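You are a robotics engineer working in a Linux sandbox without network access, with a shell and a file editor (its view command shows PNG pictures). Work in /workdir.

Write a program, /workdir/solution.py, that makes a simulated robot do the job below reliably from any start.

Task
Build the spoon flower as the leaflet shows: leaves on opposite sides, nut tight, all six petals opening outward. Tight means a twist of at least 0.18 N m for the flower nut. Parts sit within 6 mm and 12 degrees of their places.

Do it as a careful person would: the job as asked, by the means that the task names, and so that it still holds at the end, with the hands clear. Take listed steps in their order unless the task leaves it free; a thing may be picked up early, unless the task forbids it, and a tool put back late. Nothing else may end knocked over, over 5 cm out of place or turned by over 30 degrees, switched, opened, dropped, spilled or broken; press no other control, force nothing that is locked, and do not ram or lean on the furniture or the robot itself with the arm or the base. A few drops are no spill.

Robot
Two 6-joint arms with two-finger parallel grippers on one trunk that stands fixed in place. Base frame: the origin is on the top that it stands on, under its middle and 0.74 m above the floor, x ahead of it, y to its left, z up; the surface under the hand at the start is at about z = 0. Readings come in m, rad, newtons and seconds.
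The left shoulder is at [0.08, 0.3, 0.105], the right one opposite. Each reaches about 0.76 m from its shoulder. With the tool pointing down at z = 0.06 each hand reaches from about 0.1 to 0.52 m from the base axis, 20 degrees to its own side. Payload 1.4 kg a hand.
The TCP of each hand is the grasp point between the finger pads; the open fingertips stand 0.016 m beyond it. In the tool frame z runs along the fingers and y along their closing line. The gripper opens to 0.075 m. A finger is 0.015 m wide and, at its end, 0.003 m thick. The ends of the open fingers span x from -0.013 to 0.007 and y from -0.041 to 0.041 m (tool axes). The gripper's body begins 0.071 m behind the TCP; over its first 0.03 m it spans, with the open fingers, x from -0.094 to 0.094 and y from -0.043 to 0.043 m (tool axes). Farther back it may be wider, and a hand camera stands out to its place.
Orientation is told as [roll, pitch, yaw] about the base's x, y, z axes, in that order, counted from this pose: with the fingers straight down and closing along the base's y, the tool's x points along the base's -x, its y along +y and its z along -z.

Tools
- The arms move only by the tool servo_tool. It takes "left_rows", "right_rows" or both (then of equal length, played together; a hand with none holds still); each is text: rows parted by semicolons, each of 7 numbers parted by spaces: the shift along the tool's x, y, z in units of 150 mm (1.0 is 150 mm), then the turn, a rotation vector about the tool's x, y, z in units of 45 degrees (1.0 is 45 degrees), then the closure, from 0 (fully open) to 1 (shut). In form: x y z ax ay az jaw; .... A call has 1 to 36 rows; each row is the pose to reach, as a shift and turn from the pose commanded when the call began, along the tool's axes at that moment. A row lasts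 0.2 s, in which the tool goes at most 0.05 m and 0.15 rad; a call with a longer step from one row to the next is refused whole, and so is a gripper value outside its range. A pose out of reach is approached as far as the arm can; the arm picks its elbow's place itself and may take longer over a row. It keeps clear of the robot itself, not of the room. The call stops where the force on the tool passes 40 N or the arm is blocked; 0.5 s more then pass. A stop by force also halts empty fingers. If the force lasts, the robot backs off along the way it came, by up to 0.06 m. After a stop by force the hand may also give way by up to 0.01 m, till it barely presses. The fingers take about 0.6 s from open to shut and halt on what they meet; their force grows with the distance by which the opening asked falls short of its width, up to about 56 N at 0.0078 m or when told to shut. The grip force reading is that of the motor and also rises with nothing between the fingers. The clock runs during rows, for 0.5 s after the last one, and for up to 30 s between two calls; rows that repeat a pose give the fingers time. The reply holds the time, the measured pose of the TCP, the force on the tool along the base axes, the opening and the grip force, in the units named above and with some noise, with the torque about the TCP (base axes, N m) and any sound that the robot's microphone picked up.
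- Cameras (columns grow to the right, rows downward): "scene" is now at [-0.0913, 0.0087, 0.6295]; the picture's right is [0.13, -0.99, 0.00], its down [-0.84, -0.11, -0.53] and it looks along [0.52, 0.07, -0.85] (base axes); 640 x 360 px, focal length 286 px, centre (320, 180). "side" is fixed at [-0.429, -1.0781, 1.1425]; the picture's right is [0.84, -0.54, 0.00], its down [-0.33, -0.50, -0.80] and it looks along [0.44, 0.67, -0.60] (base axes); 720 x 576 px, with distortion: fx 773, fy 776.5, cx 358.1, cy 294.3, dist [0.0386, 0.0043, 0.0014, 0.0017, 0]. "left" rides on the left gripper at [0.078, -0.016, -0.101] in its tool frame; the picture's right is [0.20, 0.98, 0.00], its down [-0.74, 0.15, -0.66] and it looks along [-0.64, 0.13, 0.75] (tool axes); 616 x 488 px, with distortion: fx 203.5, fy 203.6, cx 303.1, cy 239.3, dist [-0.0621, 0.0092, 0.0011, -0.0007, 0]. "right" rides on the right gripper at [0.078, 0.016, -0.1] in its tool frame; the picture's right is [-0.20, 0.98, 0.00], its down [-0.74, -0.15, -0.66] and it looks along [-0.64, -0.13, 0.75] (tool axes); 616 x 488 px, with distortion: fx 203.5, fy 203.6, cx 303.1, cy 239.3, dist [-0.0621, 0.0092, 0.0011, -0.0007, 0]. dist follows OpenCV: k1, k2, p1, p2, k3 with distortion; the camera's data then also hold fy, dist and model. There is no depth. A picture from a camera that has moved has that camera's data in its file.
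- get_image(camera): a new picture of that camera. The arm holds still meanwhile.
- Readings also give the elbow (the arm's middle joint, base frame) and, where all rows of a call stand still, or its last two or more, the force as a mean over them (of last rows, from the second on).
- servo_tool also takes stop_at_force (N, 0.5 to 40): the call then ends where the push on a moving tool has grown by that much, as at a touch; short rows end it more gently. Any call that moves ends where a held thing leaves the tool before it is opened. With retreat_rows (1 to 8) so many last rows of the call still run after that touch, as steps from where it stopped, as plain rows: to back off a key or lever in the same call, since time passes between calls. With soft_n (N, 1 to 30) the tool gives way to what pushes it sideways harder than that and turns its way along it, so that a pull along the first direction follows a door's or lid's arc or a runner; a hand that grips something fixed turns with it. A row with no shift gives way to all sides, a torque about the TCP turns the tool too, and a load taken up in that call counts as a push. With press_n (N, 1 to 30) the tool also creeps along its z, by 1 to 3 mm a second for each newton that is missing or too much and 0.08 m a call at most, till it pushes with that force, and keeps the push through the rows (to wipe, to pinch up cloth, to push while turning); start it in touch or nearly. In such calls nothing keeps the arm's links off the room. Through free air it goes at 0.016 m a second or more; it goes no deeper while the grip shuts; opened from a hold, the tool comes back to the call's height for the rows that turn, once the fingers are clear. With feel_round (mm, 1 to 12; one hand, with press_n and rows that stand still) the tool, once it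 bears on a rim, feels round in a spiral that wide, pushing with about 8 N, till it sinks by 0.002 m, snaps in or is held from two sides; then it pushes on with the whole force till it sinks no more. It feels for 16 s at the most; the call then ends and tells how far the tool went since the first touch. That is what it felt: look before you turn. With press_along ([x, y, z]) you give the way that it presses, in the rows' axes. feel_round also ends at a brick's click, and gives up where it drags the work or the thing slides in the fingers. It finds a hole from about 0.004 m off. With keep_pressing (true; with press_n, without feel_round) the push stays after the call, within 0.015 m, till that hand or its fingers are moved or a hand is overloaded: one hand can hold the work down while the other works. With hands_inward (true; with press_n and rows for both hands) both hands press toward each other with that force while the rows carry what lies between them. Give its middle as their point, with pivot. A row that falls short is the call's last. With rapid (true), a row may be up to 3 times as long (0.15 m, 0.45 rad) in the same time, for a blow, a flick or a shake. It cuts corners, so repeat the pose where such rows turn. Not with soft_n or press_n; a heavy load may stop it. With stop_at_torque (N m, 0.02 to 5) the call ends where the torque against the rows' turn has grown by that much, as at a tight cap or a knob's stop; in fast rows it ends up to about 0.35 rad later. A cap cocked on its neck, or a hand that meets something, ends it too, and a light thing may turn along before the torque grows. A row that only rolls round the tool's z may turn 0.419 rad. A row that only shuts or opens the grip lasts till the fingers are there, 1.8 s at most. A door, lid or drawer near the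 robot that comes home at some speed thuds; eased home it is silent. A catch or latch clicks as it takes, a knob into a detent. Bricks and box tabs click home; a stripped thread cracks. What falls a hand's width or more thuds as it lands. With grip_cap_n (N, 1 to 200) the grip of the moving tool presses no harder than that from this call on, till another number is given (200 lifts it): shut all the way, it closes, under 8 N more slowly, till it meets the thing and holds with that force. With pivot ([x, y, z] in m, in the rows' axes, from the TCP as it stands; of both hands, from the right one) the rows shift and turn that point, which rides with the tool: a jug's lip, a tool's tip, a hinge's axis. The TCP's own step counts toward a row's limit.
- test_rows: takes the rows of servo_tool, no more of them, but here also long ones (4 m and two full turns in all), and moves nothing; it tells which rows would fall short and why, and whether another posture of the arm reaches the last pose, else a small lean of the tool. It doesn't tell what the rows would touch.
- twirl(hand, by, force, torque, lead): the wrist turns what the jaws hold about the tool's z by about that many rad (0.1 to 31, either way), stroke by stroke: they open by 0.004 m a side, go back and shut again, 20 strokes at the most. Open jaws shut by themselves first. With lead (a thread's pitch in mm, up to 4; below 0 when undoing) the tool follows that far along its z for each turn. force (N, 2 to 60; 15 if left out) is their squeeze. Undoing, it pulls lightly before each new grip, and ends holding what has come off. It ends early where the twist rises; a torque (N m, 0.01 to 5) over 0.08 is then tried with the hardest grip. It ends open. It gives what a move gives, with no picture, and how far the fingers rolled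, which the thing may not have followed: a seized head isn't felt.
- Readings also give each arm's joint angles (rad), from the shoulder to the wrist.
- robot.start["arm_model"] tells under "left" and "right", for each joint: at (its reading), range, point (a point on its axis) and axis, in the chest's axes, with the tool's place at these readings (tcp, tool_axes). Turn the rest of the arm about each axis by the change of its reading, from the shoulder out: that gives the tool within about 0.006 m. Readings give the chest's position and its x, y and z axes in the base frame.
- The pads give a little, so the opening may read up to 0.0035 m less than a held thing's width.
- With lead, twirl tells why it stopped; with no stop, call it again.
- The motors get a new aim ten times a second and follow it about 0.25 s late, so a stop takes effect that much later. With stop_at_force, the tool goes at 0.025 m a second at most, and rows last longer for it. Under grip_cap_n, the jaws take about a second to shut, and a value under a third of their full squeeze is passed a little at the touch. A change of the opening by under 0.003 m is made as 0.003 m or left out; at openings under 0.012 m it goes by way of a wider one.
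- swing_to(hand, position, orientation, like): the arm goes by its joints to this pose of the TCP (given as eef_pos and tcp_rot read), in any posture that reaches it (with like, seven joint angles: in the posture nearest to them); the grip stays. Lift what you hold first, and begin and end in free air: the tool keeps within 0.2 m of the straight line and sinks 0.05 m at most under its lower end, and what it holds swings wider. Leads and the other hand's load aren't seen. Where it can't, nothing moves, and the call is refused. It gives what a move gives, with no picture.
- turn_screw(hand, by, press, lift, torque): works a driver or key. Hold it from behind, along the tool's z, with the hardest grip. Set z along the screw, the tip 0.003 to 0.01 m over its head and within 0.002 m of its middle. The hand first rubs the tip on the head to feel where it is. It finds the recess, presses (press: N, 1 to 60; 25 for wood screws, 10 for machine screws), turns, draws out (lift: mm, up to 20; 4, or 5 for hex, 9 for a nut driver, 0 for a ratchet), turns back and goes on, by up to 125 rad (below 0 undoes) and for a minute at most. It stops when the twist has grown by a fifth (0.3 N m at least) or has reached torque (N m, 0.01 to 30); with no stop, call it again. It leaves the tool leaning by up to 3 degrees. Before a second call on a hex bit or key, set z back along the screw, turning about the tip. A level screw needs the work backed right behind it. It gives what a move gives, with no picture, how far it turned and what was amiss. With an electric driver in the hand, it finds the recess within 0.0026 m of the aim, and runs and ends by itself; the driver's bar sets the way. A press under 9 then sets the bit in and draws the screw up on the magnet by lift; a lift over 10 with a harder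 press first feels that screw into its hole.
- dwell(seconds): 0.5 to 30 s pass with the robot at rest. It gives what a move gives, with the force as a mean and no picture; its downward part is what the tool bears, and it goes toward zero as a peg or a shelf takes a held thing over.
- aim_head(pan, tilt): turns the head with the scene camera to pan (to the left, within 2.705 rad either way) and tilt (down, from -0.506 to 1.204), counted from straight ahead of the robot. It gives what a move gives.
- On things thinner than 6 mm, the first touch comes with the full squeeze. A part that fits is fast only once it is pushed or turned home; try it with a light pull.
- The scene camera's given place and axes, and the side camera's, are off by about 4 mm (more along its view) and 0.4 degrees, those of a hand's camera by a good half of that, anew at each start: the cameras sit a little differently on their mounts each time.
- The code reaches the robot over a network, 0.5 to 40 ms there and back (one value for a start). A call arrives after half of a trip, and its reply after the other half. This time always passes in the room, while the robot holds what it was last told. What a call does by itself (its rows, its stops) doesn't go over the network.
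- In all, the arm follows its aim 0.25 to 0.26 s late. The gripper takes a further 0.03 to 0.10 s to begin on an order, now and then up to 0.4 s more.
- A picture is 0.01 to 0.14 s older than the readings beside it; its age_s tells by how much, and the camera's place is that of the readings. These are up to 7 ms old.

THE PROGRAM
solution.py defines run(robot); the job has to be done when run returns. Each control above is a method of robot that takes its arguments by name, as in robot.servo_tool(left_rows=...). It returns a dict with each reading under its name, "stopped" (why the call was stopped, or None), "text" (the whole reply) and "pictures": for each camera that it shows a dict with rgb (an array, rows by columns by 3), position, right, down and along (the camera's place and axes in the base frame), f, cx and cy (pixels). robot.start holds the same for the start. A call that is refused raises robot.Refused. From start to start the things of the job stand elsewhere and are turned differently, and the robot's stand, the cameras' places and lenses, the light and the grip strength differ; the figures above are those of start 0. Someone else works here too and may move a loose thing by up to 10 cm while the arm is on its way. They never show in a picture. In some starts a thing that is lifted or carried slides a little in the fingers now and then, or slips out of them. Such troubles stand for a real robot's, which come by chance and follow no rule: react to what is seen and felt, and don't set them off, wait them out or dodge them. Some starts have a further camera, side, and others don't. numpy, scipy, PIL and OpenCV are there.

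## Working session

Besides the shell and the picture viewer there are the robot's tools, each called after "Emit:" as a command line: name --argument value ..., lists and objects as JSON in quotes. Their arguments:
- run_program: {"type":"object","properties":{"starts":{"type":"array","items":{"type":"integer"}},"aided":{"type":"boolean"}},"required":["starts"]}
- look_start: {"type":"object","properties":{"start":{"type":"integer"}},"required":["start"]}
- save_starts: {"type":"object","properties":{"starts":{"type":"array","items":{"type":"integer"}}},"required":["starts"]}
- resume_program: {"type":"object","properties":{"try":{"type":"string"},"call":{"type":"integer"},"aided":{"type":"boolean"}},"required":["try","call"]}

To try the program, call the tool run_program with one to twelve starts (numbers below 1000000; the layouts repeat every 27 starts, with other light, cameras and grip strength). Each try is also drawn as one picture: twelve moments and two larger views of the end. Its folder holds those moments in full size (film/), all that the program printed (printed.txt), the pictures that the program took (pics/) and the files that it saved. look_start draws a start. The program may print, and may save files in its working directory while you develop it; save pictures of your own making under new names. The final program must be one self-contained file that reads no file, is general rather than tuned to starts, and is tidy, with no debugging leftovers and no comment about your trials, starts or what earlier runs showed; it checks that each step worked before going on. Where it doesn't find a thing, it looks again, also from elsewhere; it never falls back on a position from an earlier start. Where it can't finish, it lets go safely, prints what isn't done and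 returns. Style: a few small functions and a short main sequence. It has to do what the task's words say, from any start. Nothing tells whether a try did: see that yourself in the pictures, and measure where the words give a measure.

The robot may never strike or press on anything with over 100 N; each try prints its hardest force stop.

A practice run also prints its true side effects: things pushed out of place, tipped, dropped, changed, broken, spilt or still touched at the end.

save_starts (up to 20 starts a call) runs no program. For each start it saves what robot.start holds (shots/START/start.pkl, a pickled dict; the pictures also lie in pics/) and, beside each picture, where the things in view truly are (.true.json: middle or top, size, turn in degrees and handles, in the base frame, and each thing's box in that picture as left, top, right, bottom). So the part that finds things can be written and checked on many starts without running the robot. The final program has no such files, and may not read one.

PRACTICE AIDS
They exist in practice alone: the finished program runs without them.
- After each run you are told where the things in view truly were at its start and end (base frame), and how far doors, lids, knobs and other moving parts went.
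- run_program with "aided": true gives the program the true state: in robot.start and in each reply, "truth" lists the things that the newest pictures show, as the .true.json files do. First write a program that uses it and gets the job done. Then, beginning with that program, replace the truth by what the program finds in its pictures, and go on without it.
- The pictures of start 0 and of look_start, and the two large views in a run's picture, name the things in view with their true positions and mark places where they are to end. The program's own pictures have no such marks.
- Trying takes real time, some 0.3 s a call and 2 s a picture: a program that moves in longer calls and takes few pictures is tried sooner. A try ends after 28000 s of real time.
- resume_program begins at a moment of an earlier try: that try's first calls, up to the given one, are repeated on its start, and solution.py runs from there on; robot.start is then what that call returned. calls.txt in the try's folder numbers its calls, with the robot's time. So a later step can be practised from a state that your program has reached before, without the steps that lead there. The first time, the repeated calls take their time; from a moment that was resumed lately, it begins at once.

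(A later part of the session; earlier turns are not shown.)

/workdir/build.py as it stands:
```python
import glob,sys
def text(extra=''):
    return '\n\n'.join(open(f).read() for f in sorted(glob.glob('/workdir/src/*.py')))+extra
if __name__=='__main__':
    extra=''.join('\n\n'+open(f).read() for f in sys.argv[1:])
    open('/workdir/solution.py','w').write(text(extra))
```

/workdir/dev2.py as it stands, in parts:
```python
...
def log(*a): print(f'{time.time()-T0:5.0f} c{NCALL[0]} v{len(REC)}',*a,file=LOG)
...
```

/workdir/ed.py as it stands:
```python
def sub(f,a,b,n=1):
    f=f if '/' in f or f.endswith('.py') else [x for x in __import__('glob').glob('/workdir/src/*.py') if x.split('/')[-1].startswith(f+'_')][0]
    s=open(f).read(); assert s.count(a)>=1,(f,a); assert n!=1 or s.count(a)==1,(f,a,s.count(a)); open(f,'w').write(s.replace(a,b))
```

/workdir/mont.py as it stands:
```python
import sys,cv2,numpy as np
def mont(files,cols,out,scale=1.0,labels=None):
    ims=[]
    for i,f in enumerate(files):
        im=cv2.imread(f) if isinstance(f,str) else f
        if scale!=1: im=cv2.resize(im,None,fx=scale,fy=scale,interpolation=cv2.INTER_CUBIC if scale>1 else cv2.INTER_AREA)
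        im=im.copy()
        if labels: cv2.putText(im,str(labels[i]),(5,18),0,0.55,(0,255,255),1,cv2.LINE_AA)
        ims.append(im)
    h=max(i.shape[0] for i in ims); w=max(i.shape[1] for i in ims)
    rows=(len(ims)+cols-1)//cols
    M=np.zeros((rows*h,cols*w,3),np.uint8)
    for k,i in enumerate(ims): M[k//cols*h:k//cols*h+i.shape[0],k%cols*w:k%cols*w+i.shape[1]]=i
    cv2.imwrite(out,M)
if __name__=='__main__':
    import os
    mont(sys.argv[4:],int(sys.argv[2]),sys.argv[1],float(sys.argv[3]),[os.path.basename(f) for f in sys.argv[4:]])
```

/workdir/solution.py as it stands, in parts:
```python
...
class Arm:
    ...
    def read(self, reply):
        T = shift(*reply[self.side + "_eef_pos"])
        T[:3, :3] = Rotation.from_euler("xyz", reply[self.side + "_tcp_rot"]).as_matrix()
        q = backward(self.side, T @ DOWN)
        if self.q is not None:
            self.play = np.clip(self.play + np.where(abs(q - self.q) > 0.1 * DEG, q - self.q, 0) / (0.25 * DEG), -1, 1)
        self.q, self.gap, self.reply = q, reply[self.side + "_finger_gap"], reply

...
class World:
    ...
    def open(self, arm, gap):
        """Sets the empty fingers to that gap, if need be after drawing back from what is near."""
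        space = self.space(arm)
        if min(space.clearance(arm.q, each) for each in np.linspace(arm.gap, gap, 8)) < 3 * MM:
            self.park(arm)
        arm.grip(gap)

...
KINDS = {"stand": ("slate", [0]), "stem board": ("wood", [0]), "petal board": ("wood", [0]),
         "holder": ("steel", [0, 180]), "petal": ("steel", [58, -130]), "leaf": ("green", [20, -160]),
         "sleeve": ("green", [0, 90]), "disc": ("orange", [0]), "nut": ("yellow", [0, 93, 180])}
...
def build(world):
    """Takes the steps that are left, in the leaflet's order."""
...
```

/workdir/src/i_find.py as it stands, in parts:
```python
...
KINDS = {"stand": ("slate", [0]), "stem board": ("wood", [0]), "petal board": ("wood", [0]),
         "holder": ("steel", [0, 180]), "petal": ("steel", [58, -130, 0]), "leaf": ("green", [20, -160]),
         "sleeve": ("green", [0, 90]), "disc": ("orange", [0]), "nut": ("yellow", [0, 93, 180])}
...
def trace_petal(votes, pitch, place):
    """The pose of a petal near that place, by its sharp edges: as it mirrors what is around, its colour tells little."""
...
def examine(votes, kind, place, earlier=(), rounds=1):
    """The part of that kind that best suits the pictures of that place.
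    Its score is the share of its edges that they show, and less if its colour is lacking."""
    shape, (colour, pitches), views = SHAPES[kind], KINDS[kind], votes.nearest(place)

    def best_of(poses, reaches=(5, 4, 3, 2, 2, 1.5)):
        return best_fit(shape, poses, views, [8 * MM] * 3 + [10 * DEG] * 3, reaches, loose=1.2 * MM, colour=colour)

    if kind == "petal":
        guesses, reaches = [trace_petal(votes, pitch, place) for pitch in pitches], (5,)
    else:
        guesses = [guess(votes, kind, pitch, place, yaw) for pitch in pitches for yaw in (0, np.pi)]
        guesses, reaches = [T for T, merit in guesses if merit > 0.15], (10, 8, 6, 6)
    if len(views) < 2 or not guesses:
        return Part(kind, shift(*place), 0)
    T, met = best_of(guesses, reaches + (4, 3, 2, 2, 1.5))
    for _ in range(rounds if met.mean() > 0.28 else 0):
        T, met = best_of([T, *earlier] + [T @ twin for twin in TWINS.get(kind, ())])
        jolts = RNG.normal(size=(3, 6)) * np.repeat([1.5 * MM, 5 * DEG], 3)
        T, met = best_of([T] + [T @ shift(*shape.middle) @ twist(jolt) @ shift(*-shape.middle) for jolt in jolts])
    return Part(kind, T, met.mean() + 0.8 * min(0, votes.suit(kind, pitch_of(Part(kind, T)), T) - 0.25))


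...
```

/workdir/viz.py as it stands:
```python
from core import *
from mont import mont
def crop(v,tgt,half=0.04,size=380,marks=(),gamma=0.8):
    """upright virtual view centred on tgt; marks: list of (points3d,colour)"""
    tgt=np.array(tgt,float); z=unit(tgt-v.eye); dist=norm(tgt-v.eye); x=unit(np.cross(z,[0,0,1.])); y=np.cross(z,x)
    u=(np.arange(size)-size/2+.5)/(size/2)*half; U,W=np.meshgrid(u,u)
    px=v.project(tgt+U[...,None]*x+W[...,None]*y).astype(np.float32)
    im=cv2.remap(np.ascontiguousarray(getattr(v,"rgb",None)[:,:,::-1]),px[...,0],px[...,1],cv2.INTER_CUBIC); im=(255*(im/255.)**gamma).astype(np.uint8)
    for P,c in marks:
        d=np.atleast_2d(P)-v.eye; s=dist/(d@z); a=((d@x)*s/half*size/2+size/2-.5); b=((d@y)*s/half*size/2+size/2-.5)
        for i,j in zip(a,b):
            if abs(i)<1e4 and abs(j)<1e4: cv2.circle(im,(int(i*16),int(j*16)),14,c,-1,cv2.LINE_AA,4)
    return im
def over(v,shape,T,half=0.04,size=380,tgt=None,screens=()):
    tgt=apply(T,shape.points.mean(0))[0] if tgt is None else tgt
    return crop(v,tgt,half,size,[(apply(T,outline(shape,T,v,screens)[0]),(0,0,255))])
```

```bash
cd /workdir; cat > /tmp/e1.py <<'EOF'
from ed import *
sub('i','"petal": ("steel", [58, -130, 0])','"petal": ("steel", [58, -130])')
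sub('i','guesses, reaches = [trace_petal(votes, pitch, place) for pitch in pitches], (5,)','guesses, reaches = [trace_petal(votes, pitch, place) for pitch in pitches + [0]], (5,)     # it may lean on something')
EOF
python3 /tmp/e1.py 2>&1 || (cp /tmp/e1.py . && python3 e1.py); cat t24.py; cat mock4.py; ls runs | tail -20; tail -3 /tmp/mem.txt
```

```text
"""registration results"""
from show import *
import re
tt=[]
for r in sys.argv[1:]:
    f=folder_of(r); ns=[]; last=None
    for l in open(f+'/log.txt'):
        if '  enter [' in l: last=int(re.search(r' v(\d+)',l)[1])
        if '  measure [' in l and last is not None: ns+=range(last,int(re.search(r' v(\d+)',l)[1])); last=None
    for n in ns:
        w,v=load_view(f,n); part=w.held(w.left); T=w.left.pose@part.hold; scr=[(hand_solids(w.left.gap),w.left.pose),(part.shape.solids,T)]; st=w.stand; c=T[:3,3]
        V0=v.T; ray=unit(c-v.eye); t=time.time(); s=register(w,v,c,scr); tt.append(time.time()-t); d=(v.eye-V0[:3,3])/MM
        print(('\n'+r[4:]+' '+part.kind if v.arm is w.left else ''),f'| {n}{v.arm.side[0]} {norm(c-v.eye):.2f} {s*100:.0f}',d.round(1),end='')
print(np.mean(tt))
"""full-flow dry run from a survey dump, with perception stubbed: python3 mock4.py 039_start17"""
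import sys,runpy,os,time,pickle; sys.path.insert(0,'/workdir')
from mock import Mock
import numpy as np
folder=sys.argv[1]; s=int(folder.split('start')[1]); m=Mock(s); G=runpy.run_path('/workdir/solution.py'); G=G['run'].__globals__
S=pickle.load(open(f'/workdir/runs/{folder}/survey0.pkl','rb')); m.truth=S['truth']
def survey(w):
    if w.parts: print('second survey'); sys.exit()
    w.clutter=S['clutter']; w.parts=[G['Part'](k,T,s) for k,T,s,*_ in S['parts']]; w.stand=w.parts[0]; w.stand.T=G['shift'](*w.stand.T[:3,3])@G['turn']('z',-np.pi/2)
    for a,e in zip(w.arms,S['errors']): a.errors=e
G['survey']=survey; G['bench_end']=lambda v:S['end']; G['fit']=lambda shape,T,*a,**k:(T,np.full(9,.8))
G['Arm'].press=lambda s,T,p,f:s.send([s.joints(G['shift'](z=-0.004)@T)]*3)
_fs=G['firm_stroke']; G['firm_stroke']=lambda *a:(_fs(*a),0.3)[1]
G['swung']=lambda T,*a:[T]
_st=m.servo_tool
def servo(**k):
    r=_st(**k); w=G['WORLD'][0]
    for a in w.arms:
        if a.jaw==1: m.gap[a.side]=r[a.side+'_finger_gap']=W.get(a.side,0.025)
    if 'stop_at_torque' in k:
        W['n']=W.get('n',0)+1
        if W['n']>4: r['stopped']='torque'
    return r
m.servo_tool=servo; W={}
_c=G['close_on']
def close_on(w,a,p,pose,width): W[a.side]=width; _c(w,a,p,pose,width)
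G['close_on']=close_on
import cProfile; t=time.time(); cProfile.runctx('G["run"](m)',globals(),{},'prof'); print('calls',m.calls,'sim',m.t,'real',time.time()-t)
import resource; print('MB',resource.getrusage(0).ru_maxrss//1024)
051_start28
051_start29
051_start31
051_start32
051_start33
051_start34
051_start35
051_start38
051_start48
051_start49
052_start28
052_start29
052_start31
052_start32
052_start33
052_start34
052_start35
052_start38
052_start48
052_start49
0.63 1.96 2.64 2/126 12538
03:03:04 357 3626
0.38 1.77 2.55 2/125 12621
```

```bash
cd /workdir; rm -f e1.py; grep -n "58, -130\|pitches + \[0\]" src/i_find.py; export OMP_NUM_THREADS=1; (timeout 400 python3 t24.py 050_start13 | cut -c1-200 > /tmp/reg13.txt &) ; timeout 400 python3 t24.py 050_start9 | cut -c1-200; sleep 5; cat /tmp/reg13.txt
```

```text
9:         "holder": ("steel", [0, 180]), "petal": ("steel", [58, -130]), "leaf": ("green", [20, -160]),
175:        guesses, reaches = [trace_petal(votes, pitch, place) for pitch in pitches + [0]], (5,)     # it may lean on something

start9 sleeve | 41l 0.15 55 [ 0.2  0.1 -0. ] | 42r 0.14 73 [-0.5 -1.3  0.7]
start9 leaf | 50l 0.14 78 [ 0.4 -1.  -0.6] | 51r 0.14 65 [-2.1 -1.6  2.1]
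start9 sleeve | 73l 0.14 61 [ 1.4 -1.2 -0.5] | 74r 0.13 55 [ 0.2 -0.4 -0.6]
start9 leaf | 83l 0.15 83 [-0.9  1.7  1.8] | 84r 0.14 65 [-0.7 -0.8  2.1]
start9 sleeve | 99l 0.15 56 [ 0.7 -0.2 -0. ] | 100r 0.12 56 [ 0.8 -0.5 -2. ]
start9 holder | 109l 0.15 60 [-0.1  0.8  0.6] | 110r 0.15 53 [ 0.4  0.1 -0.2]
start9 disc | 118l 0.14 62 [ 0.2 -0.   0.5] | 119r 0.14 60 [0.8 0.9 0. ]
start9 nut | 127l 0.15 59 [ 0.4  0.4 -0.1] | 128r 0.16 63 [0.7 0.4 0.6]
start9 petal | 144l 0.12 56 [ 0.   0.1 -0.4] | 145r 0.10 57 [ 0.  -0.6 -1.1] | 146r 0.12 55 [ 0.2 -0.8 -0.1]
start9 petal | 166l 0.12 56 [ 1.  -0.4 -0.1] | 167r 0.22 61 [ 0.6 -1.1  1. ] | 168r 0.28 67 [0.4 1.3 0. ]
start9 petal | 189l 0.19 60 [-0.4  0.3  0.4] | 190r 0.11 60 [ 0.4 -0.3 -0.3] | 191r 0.13 59 [-0.5 -0.2 -0.4]
start9 petal | 205l 0.12 46 [ 0.8 -1.   0.6] | 206r 0.15 55 [-0.6 -0.7  0.1] | 207r 0.11 53 [ 0.5 -0.8 -1.3]0.06866329908370972

start13 sleeve | 44l 0.14 52 [-2.3  0.2  1.7] | 45r 0.12 52 [-0.5  0.4 -0.3]
start13 leaf | 60l 0.14 71 [-0.9  0.9  1.1] | 61r 0.12 56 [0.8 1.3 0.4]
start13 sleeve | 79l 0.14 49 [-2.6  0.7  0.7] | 80r 0.14 58 [ 0.2 -0.1  0.2]
start13 leaf | 95l 0.14 71 [-0.   0.7  0.7] | 96r 0.13 59 [-0.   0.1  0.5]
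start13 sleeve | 104l 0.14 53 [-1.5  0.9  1.6] | 105r 0.13 59 [ 0.8  1.8 -0.4]
start13 holder | 119l 0.14 58 [-1.   3.3  1.8] | 120r 0.13 58 [-0.2 -1.9  1.3]
start13 disc | 194l 0.14 55 [-0.6  0.5  1.4] | 195r 0.13 53 [ 0.1 -0.2 -0.6]
start13 nut | 203l 0.14 52 [0.2 0.5 0.1] | 204r 0.14 52 [-0.6 -0.6  0.3]
start13 petal | 284l 0.11 50 [ 1.5 -0.8 -0.2] | 285r 0.10 52 [ 0.9  0.2 -1.4] | 286r 0.14 50 [ 0.3 -0.2 -0.6]
start13 petal | 301l 0.15 59 [ 1.5 -0.1 -0.1] | 302r 0.11 51 [ 0.8  0.2 -1.3] | 303r 0.22 57 [1.3 0.1 0.1]
start13 petal | 319l 0.18 60 [ 0.1  0.  -0.8] | 320r 0.11 51 [ 0.8  0.7 -0.7]
start13 petal | 342l 0.12 32 [ 1.9  0.3 -0.4] | 343r 0.20 55 [ 2.   0.3 -0.4] | 344r 0.20 56 [ 2.  -0.8  0.1]
start13 petal | 372l 0.17 52 [ 1.   1.  -0.2] | 373r 0.14 50 [ 0.5  0.4 -0.6] | 374r 0.11 47 [ 0.6  1.1 -0.6]
start13 petal | 393l 0.13 40 [ 0.7 -0.4  0. ] | 394r 0.15 51 [ 1.8 -0.6 -0.3] | 395r 0.14 51 [ 1.5  0.3 -1.1]0.078775759899255
```

```bash
cd /workdir; export OMP_NUM_THREADS=1; cat mock.py | head -40; sed -i 's/m=Mock(s);/m=Mock(s%27);/' mock4.py; python3 build.py dev2.py; cat t27.py t29.py; cat runs/052_start38/log.txt | cut -c1-220
```

```text
"""dry run: python3 mock.py START  (kinematics only, pictures are stale)"""
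import sys,pickle,numpy as np,runpy,time
from scipy.spatial.transform import Rotation as Rot
from truth import things
import core
class Mock:
    class Refused(Exception): pass
    def __init__(s,n):
        s.start=pickle.load(open(f'/workdir/shots/{n}/start.pkl','rb')); s.truth=things(n); s.T={}; s.gap={'left':.075,'right':.075}; s.calls=0; s.t=0
        for h in s.gap:
            T=core.shift(*s.start[h+'_eef_pos']); T[:3,:3]=Rot.from_euler('xyz',s.start[h+'_tcp_rot']).as_matrix(); s.T[h]=T@core.DOWN
    def reply(s):
        r={'stopped':None,'text':'','time_s':s.t}; s.calls+=1
        for h,T in s.T.items(): r.update({h+'_eef_pos':T[:3,3].tolist(),h+'_tcp_rot':Rot.from_matrix((T@core.DOWN)[:3,:3]).as_euler('xyz').tolist(),h+'_finger_gap':s.gap[h],h+'_finger_force':0,h+'_contact_force':[0,0,0],h+'_wrist_torque':[0,0,0]})
        return r
    def swing_to(s,**k): return s.reply()
    def dwell(s,**k): return s.reply()
    def aim_head(s,**k): return s.reply()
    def servo_tool(s,rapid=False,**k):
        for h in s.T:
            if h+'_rows' in k:
                R=np.array([r.split() for r in k[h+'_rows'].split(';')],float); assert len(R)<=36; P=[s.T[h]]+[s.T[h]@core.twist(r[:6]*np.repeat([.15,np.pi/4],3)) for r in R]
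                for a,b in zip(P,P[1:]):
                    d=core.untwist(np.linalg.inv(a)@b); assert np.linalg.norm(d[:3])<.05*(1+2*rapid) and np.linalg.norm(d[3:])<.15*(1+2*rapid),d
                    if core.slack(core.backward(h,b))<0: print('mock: beyond limits',h,core.backward(h,b)/core.DEG,[f.name for f in __import__('traceback').extract_stack()][-9:-1]) if core.slack(core.backward(h,a))>=0 else 0
                s.T[h]=P[-1]; s.gap[h]=max(0.075*(1-R[-1,6]),0.05 if R[-1,6]==1 else 0); s.t+=.2*len(R)+.5
        return s.reply()
    def get_image(s,camera):
        p=dict(s.start['pictures'][camera])
        if camera in s.T:
            C=s.T[camera]@core.MOUNT[camera]; p.update(position=C[:3,3],right=C[:3,0],down=C[:3,1],along=C[:3,2])
        return {'pictures':{camera:p},'truth':s.truth}
if __name__=='__main__':
    m=Mock(int(sys.argv[1])); t=time.time(); runpy.run_path('/workdir/solution.py')['run'](m); print('calls',m.calls,'sim',m.t,'real',time.time()-t)
"""cache of calibrated first-two-tour views per run: prep(run) -> w,V,Q(votes),truth poses"""
from show import *
import re
def prep(run,more=0):
    f=folder_of(run); c=f'/tmp/prep_{run}.pkl'; S=pickle.load(open(f+'/survey0.pkl','rb')); w=world(); w.built={}; w.end=S['end']; V=[]
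    ends=[int(m) for m in re.findall(r' v(\d+) +tour',open(f+'/log.txt').read())]
    for n in range(1,ends[1]+more):
        p,a,b,e=pickle.load(open(f'{f}/view{n}.pkl','rb'))[:4]
        if not a: continue
        arm=getattr(w,a[0]); arm.play,arm.gap=a[1:]
        if n>=ends[0]: arm.errors=e
        V.append(View(dict(p,rgb=cv2.imdecode(p['rgb'],1)),arm,b)); V[-1].n=n
        if n==ends[0]-1:
            if not os.path.exists(c):
                things=find_fixtures(w,V); pickle.dump(([a.errors for a in w.arms],[v.noise for v in V],[(p.kind,p.T) for p in things]),open(c,'wb'))
            E,N,P=pickle.load(open(c,'rb'))
            for a,e in zip(w.arms,E): a.errors=e
            for v,x in zip(V,N): v.noise=x; v.place()
            w.parts=[Part(*p) for p in P]; w.stand=w.parts[0]; w.first=list(V)
    w.clutter=S['clutter']; w.final=[Part(k,T,s) for k,T,s,*_ in S['parts']]
    st=[t for t in S['truth'] if t['name']=='flower stand'][0]; off=w.stand.T[:3,3]-st['centre']; off[2]=0.001; w.true=[]; w.off=off
    for t in sorted(S['truth'],key=lambda t:t['n']):
        if t['name'] in NAME:
            k,T=truth_pose(t); p=Part(k,shift(*off)@T)
            if all(norm(p.middle-q.middle)>0.004 for q in w.true): w.true.append(p)
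    return w,V
if __name__=='__main__':
    for run in sys.argv[1:]:
        w,V=prep(run); print(run,w.off/MM,(w.final[0].T-w.stand.T)[:3,3]/MM,len(V),len(w.true),[round(float(np.mean([x for v in w.first for x in evidence(p.shape,p.T,v,2)[2]])),2) for p in w.parts],flush=True)
"""find_fixtures on the first tour of runs"""
from show import *
import re
for run in sys.argv[1:]:
    f=folder_of(run); w=world(); w.built={}; V=[]; ends=[int(m) for m in re.findall(r' v(\d+) +tour',open(f+'/log.txt').read())]; T={}
    for n in range(1,ends[0]):
        p,a,b,e,S=pickle.load(open(f'{f}/view{n}.pkl','rb'))
        if not a: continue
        arm=getattr(w,a[0]); arm.play,arm.gap=a[1:]; w.end=S['end']; T.update({t['name']:t for t in S['truth'] or []})
        V.append(View(dict(p,rgb=cv2.imdecode(p['rgb'],1)),arm,b))
    t=time.process_time()
    try: P=find_fixtures(w,V)
    except Failed as e: print(run,e); continue
    pickle.dump(([a.errors for a in w.arms],[v.noise for v in V],[(p.kind,p.T) for p in P]),open(f'/tmp/prep_{run}.pkl','wb'))
    print(run,round(time.process_time()-t),*[f"| {np.round((p.T[:2,3]-T[k]['centre'][:2])/MM) if k in T else ''} {heading(p.T[:3,0])/DEG:.0f} {p.score:.2f} {np.mean([x for v in V for x in evidence(p.shape,p.T,v,2)[2]]):.2f}" for p,k in zip(P,('flower stand','stem parts board','petal board'))],flush=True)
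   88 c74 v24    tour 21 79
  146 c74 v24    fixtures 58
  216 c109 v35    tour 11 50
  310 c115 v37    closer 35l0.17 36l0.18 15
  338 c115 v37      near holder 0.5 err 4
  353 c124 v39    closer 37l0.18 38l0.21 15
  360 c124 v39      near holder 0.26 err 503
  360 c124 v39    found holder [0.5] 123
  453 c131 v41    closer 39l0.18 40l0.21 15
  470 c131 v41      near petal 0.63 err 4
  480 c137 v43    closer 41l0.20 42l0.18 10
  498 c137 v43      near petal 0.52 err 3
  508 c144 v45    closer 43l0.26 44l0.34 10
  521 c144 v45      near petal 0.51 err 3
  531 c151 v47    closer 45l0.26 46r0.43 10
  541 c151 v47      near petal 0.38 err 419
  552 c158 v49    closer 47l0.26 48l0.32 11
  569 c158 v49      near petal 0.33 err 146
  582 c166 v51    closer 49l0.22 50r0.25 12
  583 c166 v51      near petal 0.26 err 424
  583 c166 v51    found petal [0.73 0.7  0.64 0.63 0.52 0.51] 222
  601 c166 v51    found leaf [0.79 0.75] 18
  632 c166 v51    found sleeve [0.7 0.7] 32
  636 c166 v51    found disc [0.74] 3
  650 c166 v51    found nut [0.78] 14
  689 c197 v62    tour 11 39
  704 c197 v62    found sleeve [0.7 0.7] 8
  742 c232 v73    tour 11 38
  753 c232 v73    found sleeve [0.7 0.7] 7
  770 c246 v77    closer 73l0.10 74r0.11 75l0.11 76l0.11 17
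  787 c246 v77 SURVEY stand [359.32 394.97  -0.25] yaw -76 ho50/1/0 pe73/1/0 pe70/1/-0 pe64/1/-0 pe63/2/0 pe52/2/1 pe51/3/3 le79/0/-0 le75/1/-0 sl70/1/0 sl70/1/0 di74/1/0 nu78/1/0 779
  787 c246 v77 MISSING sleeve 1
  787 c246 v77 END cpu 159 MB 469
```

```bash
cd /workdir; export OMP_NUM_THREADS=1; cat > mocks.sh <<'EOF'
#!/bin/bash
# mocks.sh RUN... : dry runs, two at a time, from a frozen dev build
export OMP_NUM_THREADS=1; cd /workdir; python3 - <<'PY'
import build
open('/tmp/mockbuild.py','w').write(build.text('\n\n'+open('/workdir/dev2.py').read()))
PY
one(){ mkdir -p /tmp/m/$1; cd /tmp/m/$1; timeout 900 python3 /workdir/mock4.py $1 > out.txt 2>&1; }
export -f one; printf '%s\n' "$@" | xargs -P2 -I{} bash -c 'one {}'
for r in "$@"; do echo "== $r: takes $(grep -c ' take ' /tmp/m/$r/log.txt) puts $(grep -c ' put ' /tmp/m/$r/log.txt) overs $(grep -c 'hand over' /tmp/m/$r/log.txt)"; grep -E "FAILED" /tmp/m/$r/log.txt | cut -c1-200; tail -4 /tmp/m/$r/out.txt | cut -c1-200; done
EOF
chmod +x mocks.sh; sed -i "s#runpy.run_path('/workdir/solution.py')#runpy.run_path('/tmp/mockbuild.py')#" mock4.py; time ./mocks.sh 052_start29 052_start31 052_start33 052_start34 052_start48 052_start49
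```

```text
== 052_start29: takes 20 puts 6 overs 4
The flower is built.
calls 928 sim 2639.400000000007 real 108.98152780532837
MB 227
== 052_start31: takes 21 puts 7 overs 4
The flower is built.
calls 916 sim 2674.4000000000046 real 123.22253704071045
MB 223
== 052_start33: takes 7 puts 4 overs 0
   21 c242 v34 FAILED in fetch the leaf cannot be picked up as it has to be ['fetch', 'pick_up'] [] []
Trouble: the leaf cannot be picked up as it has to be.
second survey
calls 213 sim 575.9999999999994 real 21.3779718875885
MB 210
== 052_start34: takes 21 puts 7 overs 3
The flower is built.
calls 840 sim 2359.2000000000053 real 88.15893077850342
MB 221
== 052_start48: takes 6 puts 2 overs 0
   33 c247 v41 FAILED in better_place no way to move a sleeve ['better_place'] [] []
Trouble: no way to move a sleeve.
second survey
calls 209 sim 580.3999999999999 real 33.512423515319824
MB 208
== 052_start49: takes 10 puts 3 overs 0
   46 c392 v69 FAILED in better_place no way to move a nut ['better_place'] [] []
Trouble: no way to move a nut.
second survey
calls 326 sim 897.6999999999991 real 46.13663983345032
MB 216
real	3m36.177s
user	7m1.768s
sys	0m2.031s
```

```bash
cd /workdir; export OMP_NUM_THREADS=1; for r in 33 48 49; do echo == $r; grep -E "take|put |FAILED|MOUNT|better" /tmp/m/052_start$r/log.txt | cut -c1-150; done; cat show.py | head -60
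```

```text
== 33
    3 c11 v3   better place right 1
    3 c11 v3   take right petal [304.31 118.75   8.35] tilt 14 rel 144 merit -9.4
    3 c22 v4   put right [ 485.37 -291.71   16.84]
    6 c30 v4 MOUNT 0 sleeve
    7 c30 v4   take left sleeve [ 400.86 -123.33   28.09] tilt 45 rel 45 merit 11.6
   10 c83 v13 MOUNT 1 leaf
   10 c83 v13   take left leaf [ 294.   -180.57   22.02] tilt 24 rel 40 merit 8.0
   13 c132 v22 MOUNT 2 sleeve
   14 c132 v22   take left sleeve [ 189.55 -108.15   28.37] tilt 45 rel 45 merit 11.6
   17 c187 v31 MOUNT 3 leaf
   18 c187 v31   better place right 1
   18 c187 v31   take right leaf [ 416.87 -274.39   12.11] tilt 39 rel 20 merit 3.7
   18 c199 v32   put right [ 269.64 -295.79    3.08]
   19 c205 v32   better place right 1
   19 c205 v32   take right leaf [ 227.21 -283.38   11.55] tilt 24 rel 5 merit -8.8
   19 c218 v33   put right [ 317.55 -331.48    3.08]
   21 c227 v33   better place right 1
   21 c227 v33   take right leaf [ 342.85 -295.31   11.55] tilt 10 rel 20 merit 5.2
   21 c237 v34   put right [ 357.78 -254.17    3.08]
   21 c242 v34 FAILED in fetch the leaf cannot be picked up as it has to be ['fetch', 'pick_up'] [] []
== 48
    4 c12 v3   better place left 1
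    4 c12 v3   take left nut [323.65 481.67  13.01] tilt 30 rel 30 merit 8.0
    4 c22 v4   put left [237.7   22.72   0.  ]
    4 c28 v4 MOUNT 0 sleeve
    5 c28 v4   take left sleeve [232.74 400.79  18.04] tilt 45 rel 45 merit 11.6
    9 c82 v13 MOUNT 1 leaf
   10 c82 v13   better place left 1
   10 c82 v13   take left leaf [279.05 177.22  21.92] tilt 48 rel 30 merit 4.9
   10 c93 v14   put left [254.27 -18.47   3.08]
   10 c99 v14   take left leaf [210.08 -18.53  11.55] tilt 12 rel 25 merit 9.0
   15 c149 v23 MOUNT 2 sleeve
   16 c149 v23   take left sleeve [458.06 266.34  27.95] tilt 45 rel 45 merit 11.6
   18 c202 v32 MOUNT 3 leaf
   18 c202 v32   take left leaf [343.57  56.11  11.99] tilt 39 rel 20 merit 6.0
   22 c247 v41 MOUNT 4 sleeve
   33 c247 v41 FAILED in better_place no way to move a sleeve ['better_place'] [] []
== 49
    2 c12 v3   better place left 1
    2 c12 v3   take left petal [466.57 531.28   2.98] tilt 35 rel 90 merit -0.9
    3 c23 v4   put left [187.94 -30.67   0.38]
    5 c32 v4 MOUNT 0 sleeve
    6 c32 v4   take left sleeve [280.25 480.1   18.22] tilt 45 rel 45 merit 11.6
    9 c84 v13 MOUNT 1 leaf
    9 c84 v13   take left leaf [322.91 342.31  30.43] tilt 25 rel 30 merit 9.8
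   13 c133 v22 MOUNT 2 sleeve
   14 c133 v22   take left sleeve [344.32 155.1   18.52] tilt 45 rel 45 merit 11.6
   17 c184 v31 MOUNT 3 leaf
   19 c184 v31   better place left 2
   19 c184 v31   take left leaf [499.75 357.42  21.77] tilt 39 rel 55 merit 6.1
   20 c198 v32   put left [125.49  64.12   3.08]
   20 c204 v32   take left leaf [168.54  73.99  11.55] tilt 48 rel 30 merit 7.7
   25 c250 v41 MOUNT 4 sleeve
   26 c250 v41   take left sleeve [231.82 534.14  18.17] tilt 45 rel 45 merit 11.6
   28 c295 v50 MOUNT 5 holder
   29 c295 v50   better place right 1
   29 c295 v50   take right holder [172.45 207.32   9.18] tilt 30 rel 30 merit 7.8
   29 c305 v51   put right [221.77  45.27   0.  ]
   30 c310 v51   take left holder [221.74  45.21   9.15] tilt 30 rel 30 merit 11.8
   33 c355 v60 MOUNT 6 disc
   33 c355 v60   take left disc [144.62 469.77   3.94] tilt 25 rel 25 merit 7.7
   35 c392 v69 MOUNT 7 nut
   46 c392 v69 FAILED in better_place no way to move a nut ['better_place'] [] []
"""overlay the world's belief on recorded views: show.py RUN first last [half] [cols]; each view is drawn with the state recorded at the following view"""
from data import *
from viz import crop
from mont import mont
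import sys
def load_view(folder,n):
    p,a,b,e,S=pickle.load(open(f'{folder}/view{n}.pkl','rb')); w=restore(S); arm=a and getattr(w,a[0])
    v=View(dict(p,rgb=cv2.imdecode(p['rgb'],1)),arm,b); v.n=n
    for q in w.parts:
        if q.arm: q.T=q.arm.pose@q.hold
    return w,v
def folder_of(r): return glob.glob(f'/workdir/runs/{r}')[0]
if __name__=='__main__':
    f=folder_of(sys.argv[1]); half=float(sys.argv[4]) if len(sys.argv)>4 else 0.03; I=[];L=[]
    for n in range(int(sys.argv[2]),int(sys.argv[3])+1):
        w,v=load_view(f,n); held=[p for p in w.parts if p.arm]
        c=held[0].middle if held and held[0].kind!='petal' else apply(held[0].T,[0,0,0.02])[0] if held else apply(w.stand.T,[0,0,0.17])[0]
        I.append(crop(v,c,half,300,[(apply(p.T,outline(p.shape,p.T,v)[0]),(0,0,255) if p.arm else (0,255,0)) for p in w.parts if p.arm or p is w.stand])); L.append(f'{n} {v.arm.side} {norm(v.eye-c):.2f}')
    mont(I,int(sys.argv[5]) if len(sys.argv)>5 else 4,'/workdir/v/a.png',1,L)
```

```bash
cd /workdir; ls shots/1 shots/1/pics; python3 - <<'EOF'
import cv2,numpy as np
ims=[]
for s in (1,6,21,22):
    import glob
    f=glob.glob(f'/workdir/shots/{s}/pics/*scene.png')[0]; im=cv2.imread(f); im=cv2.resize(im,None,fx=1.4,fy=1.4); cv2.putText(im,str(s),(10,30),0,1,(0,0,255),2); ims.append(im)
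cv2.imwrite('/workdir/v/a.png',np.vstack([np.hstack(ims[:2]),np.hstack(ims[2:])]))
EOF
```

```text
shots/1:
pics
start.pkl

shots/1/pics:
000_left.json
000_left.png
000_left.true.json
000_right.json
000_right.png
000_right.true.json
000_scene.json
000_scene.png
000_scene.true.json
000_side.json
000_side.png
000_side.true.json
```

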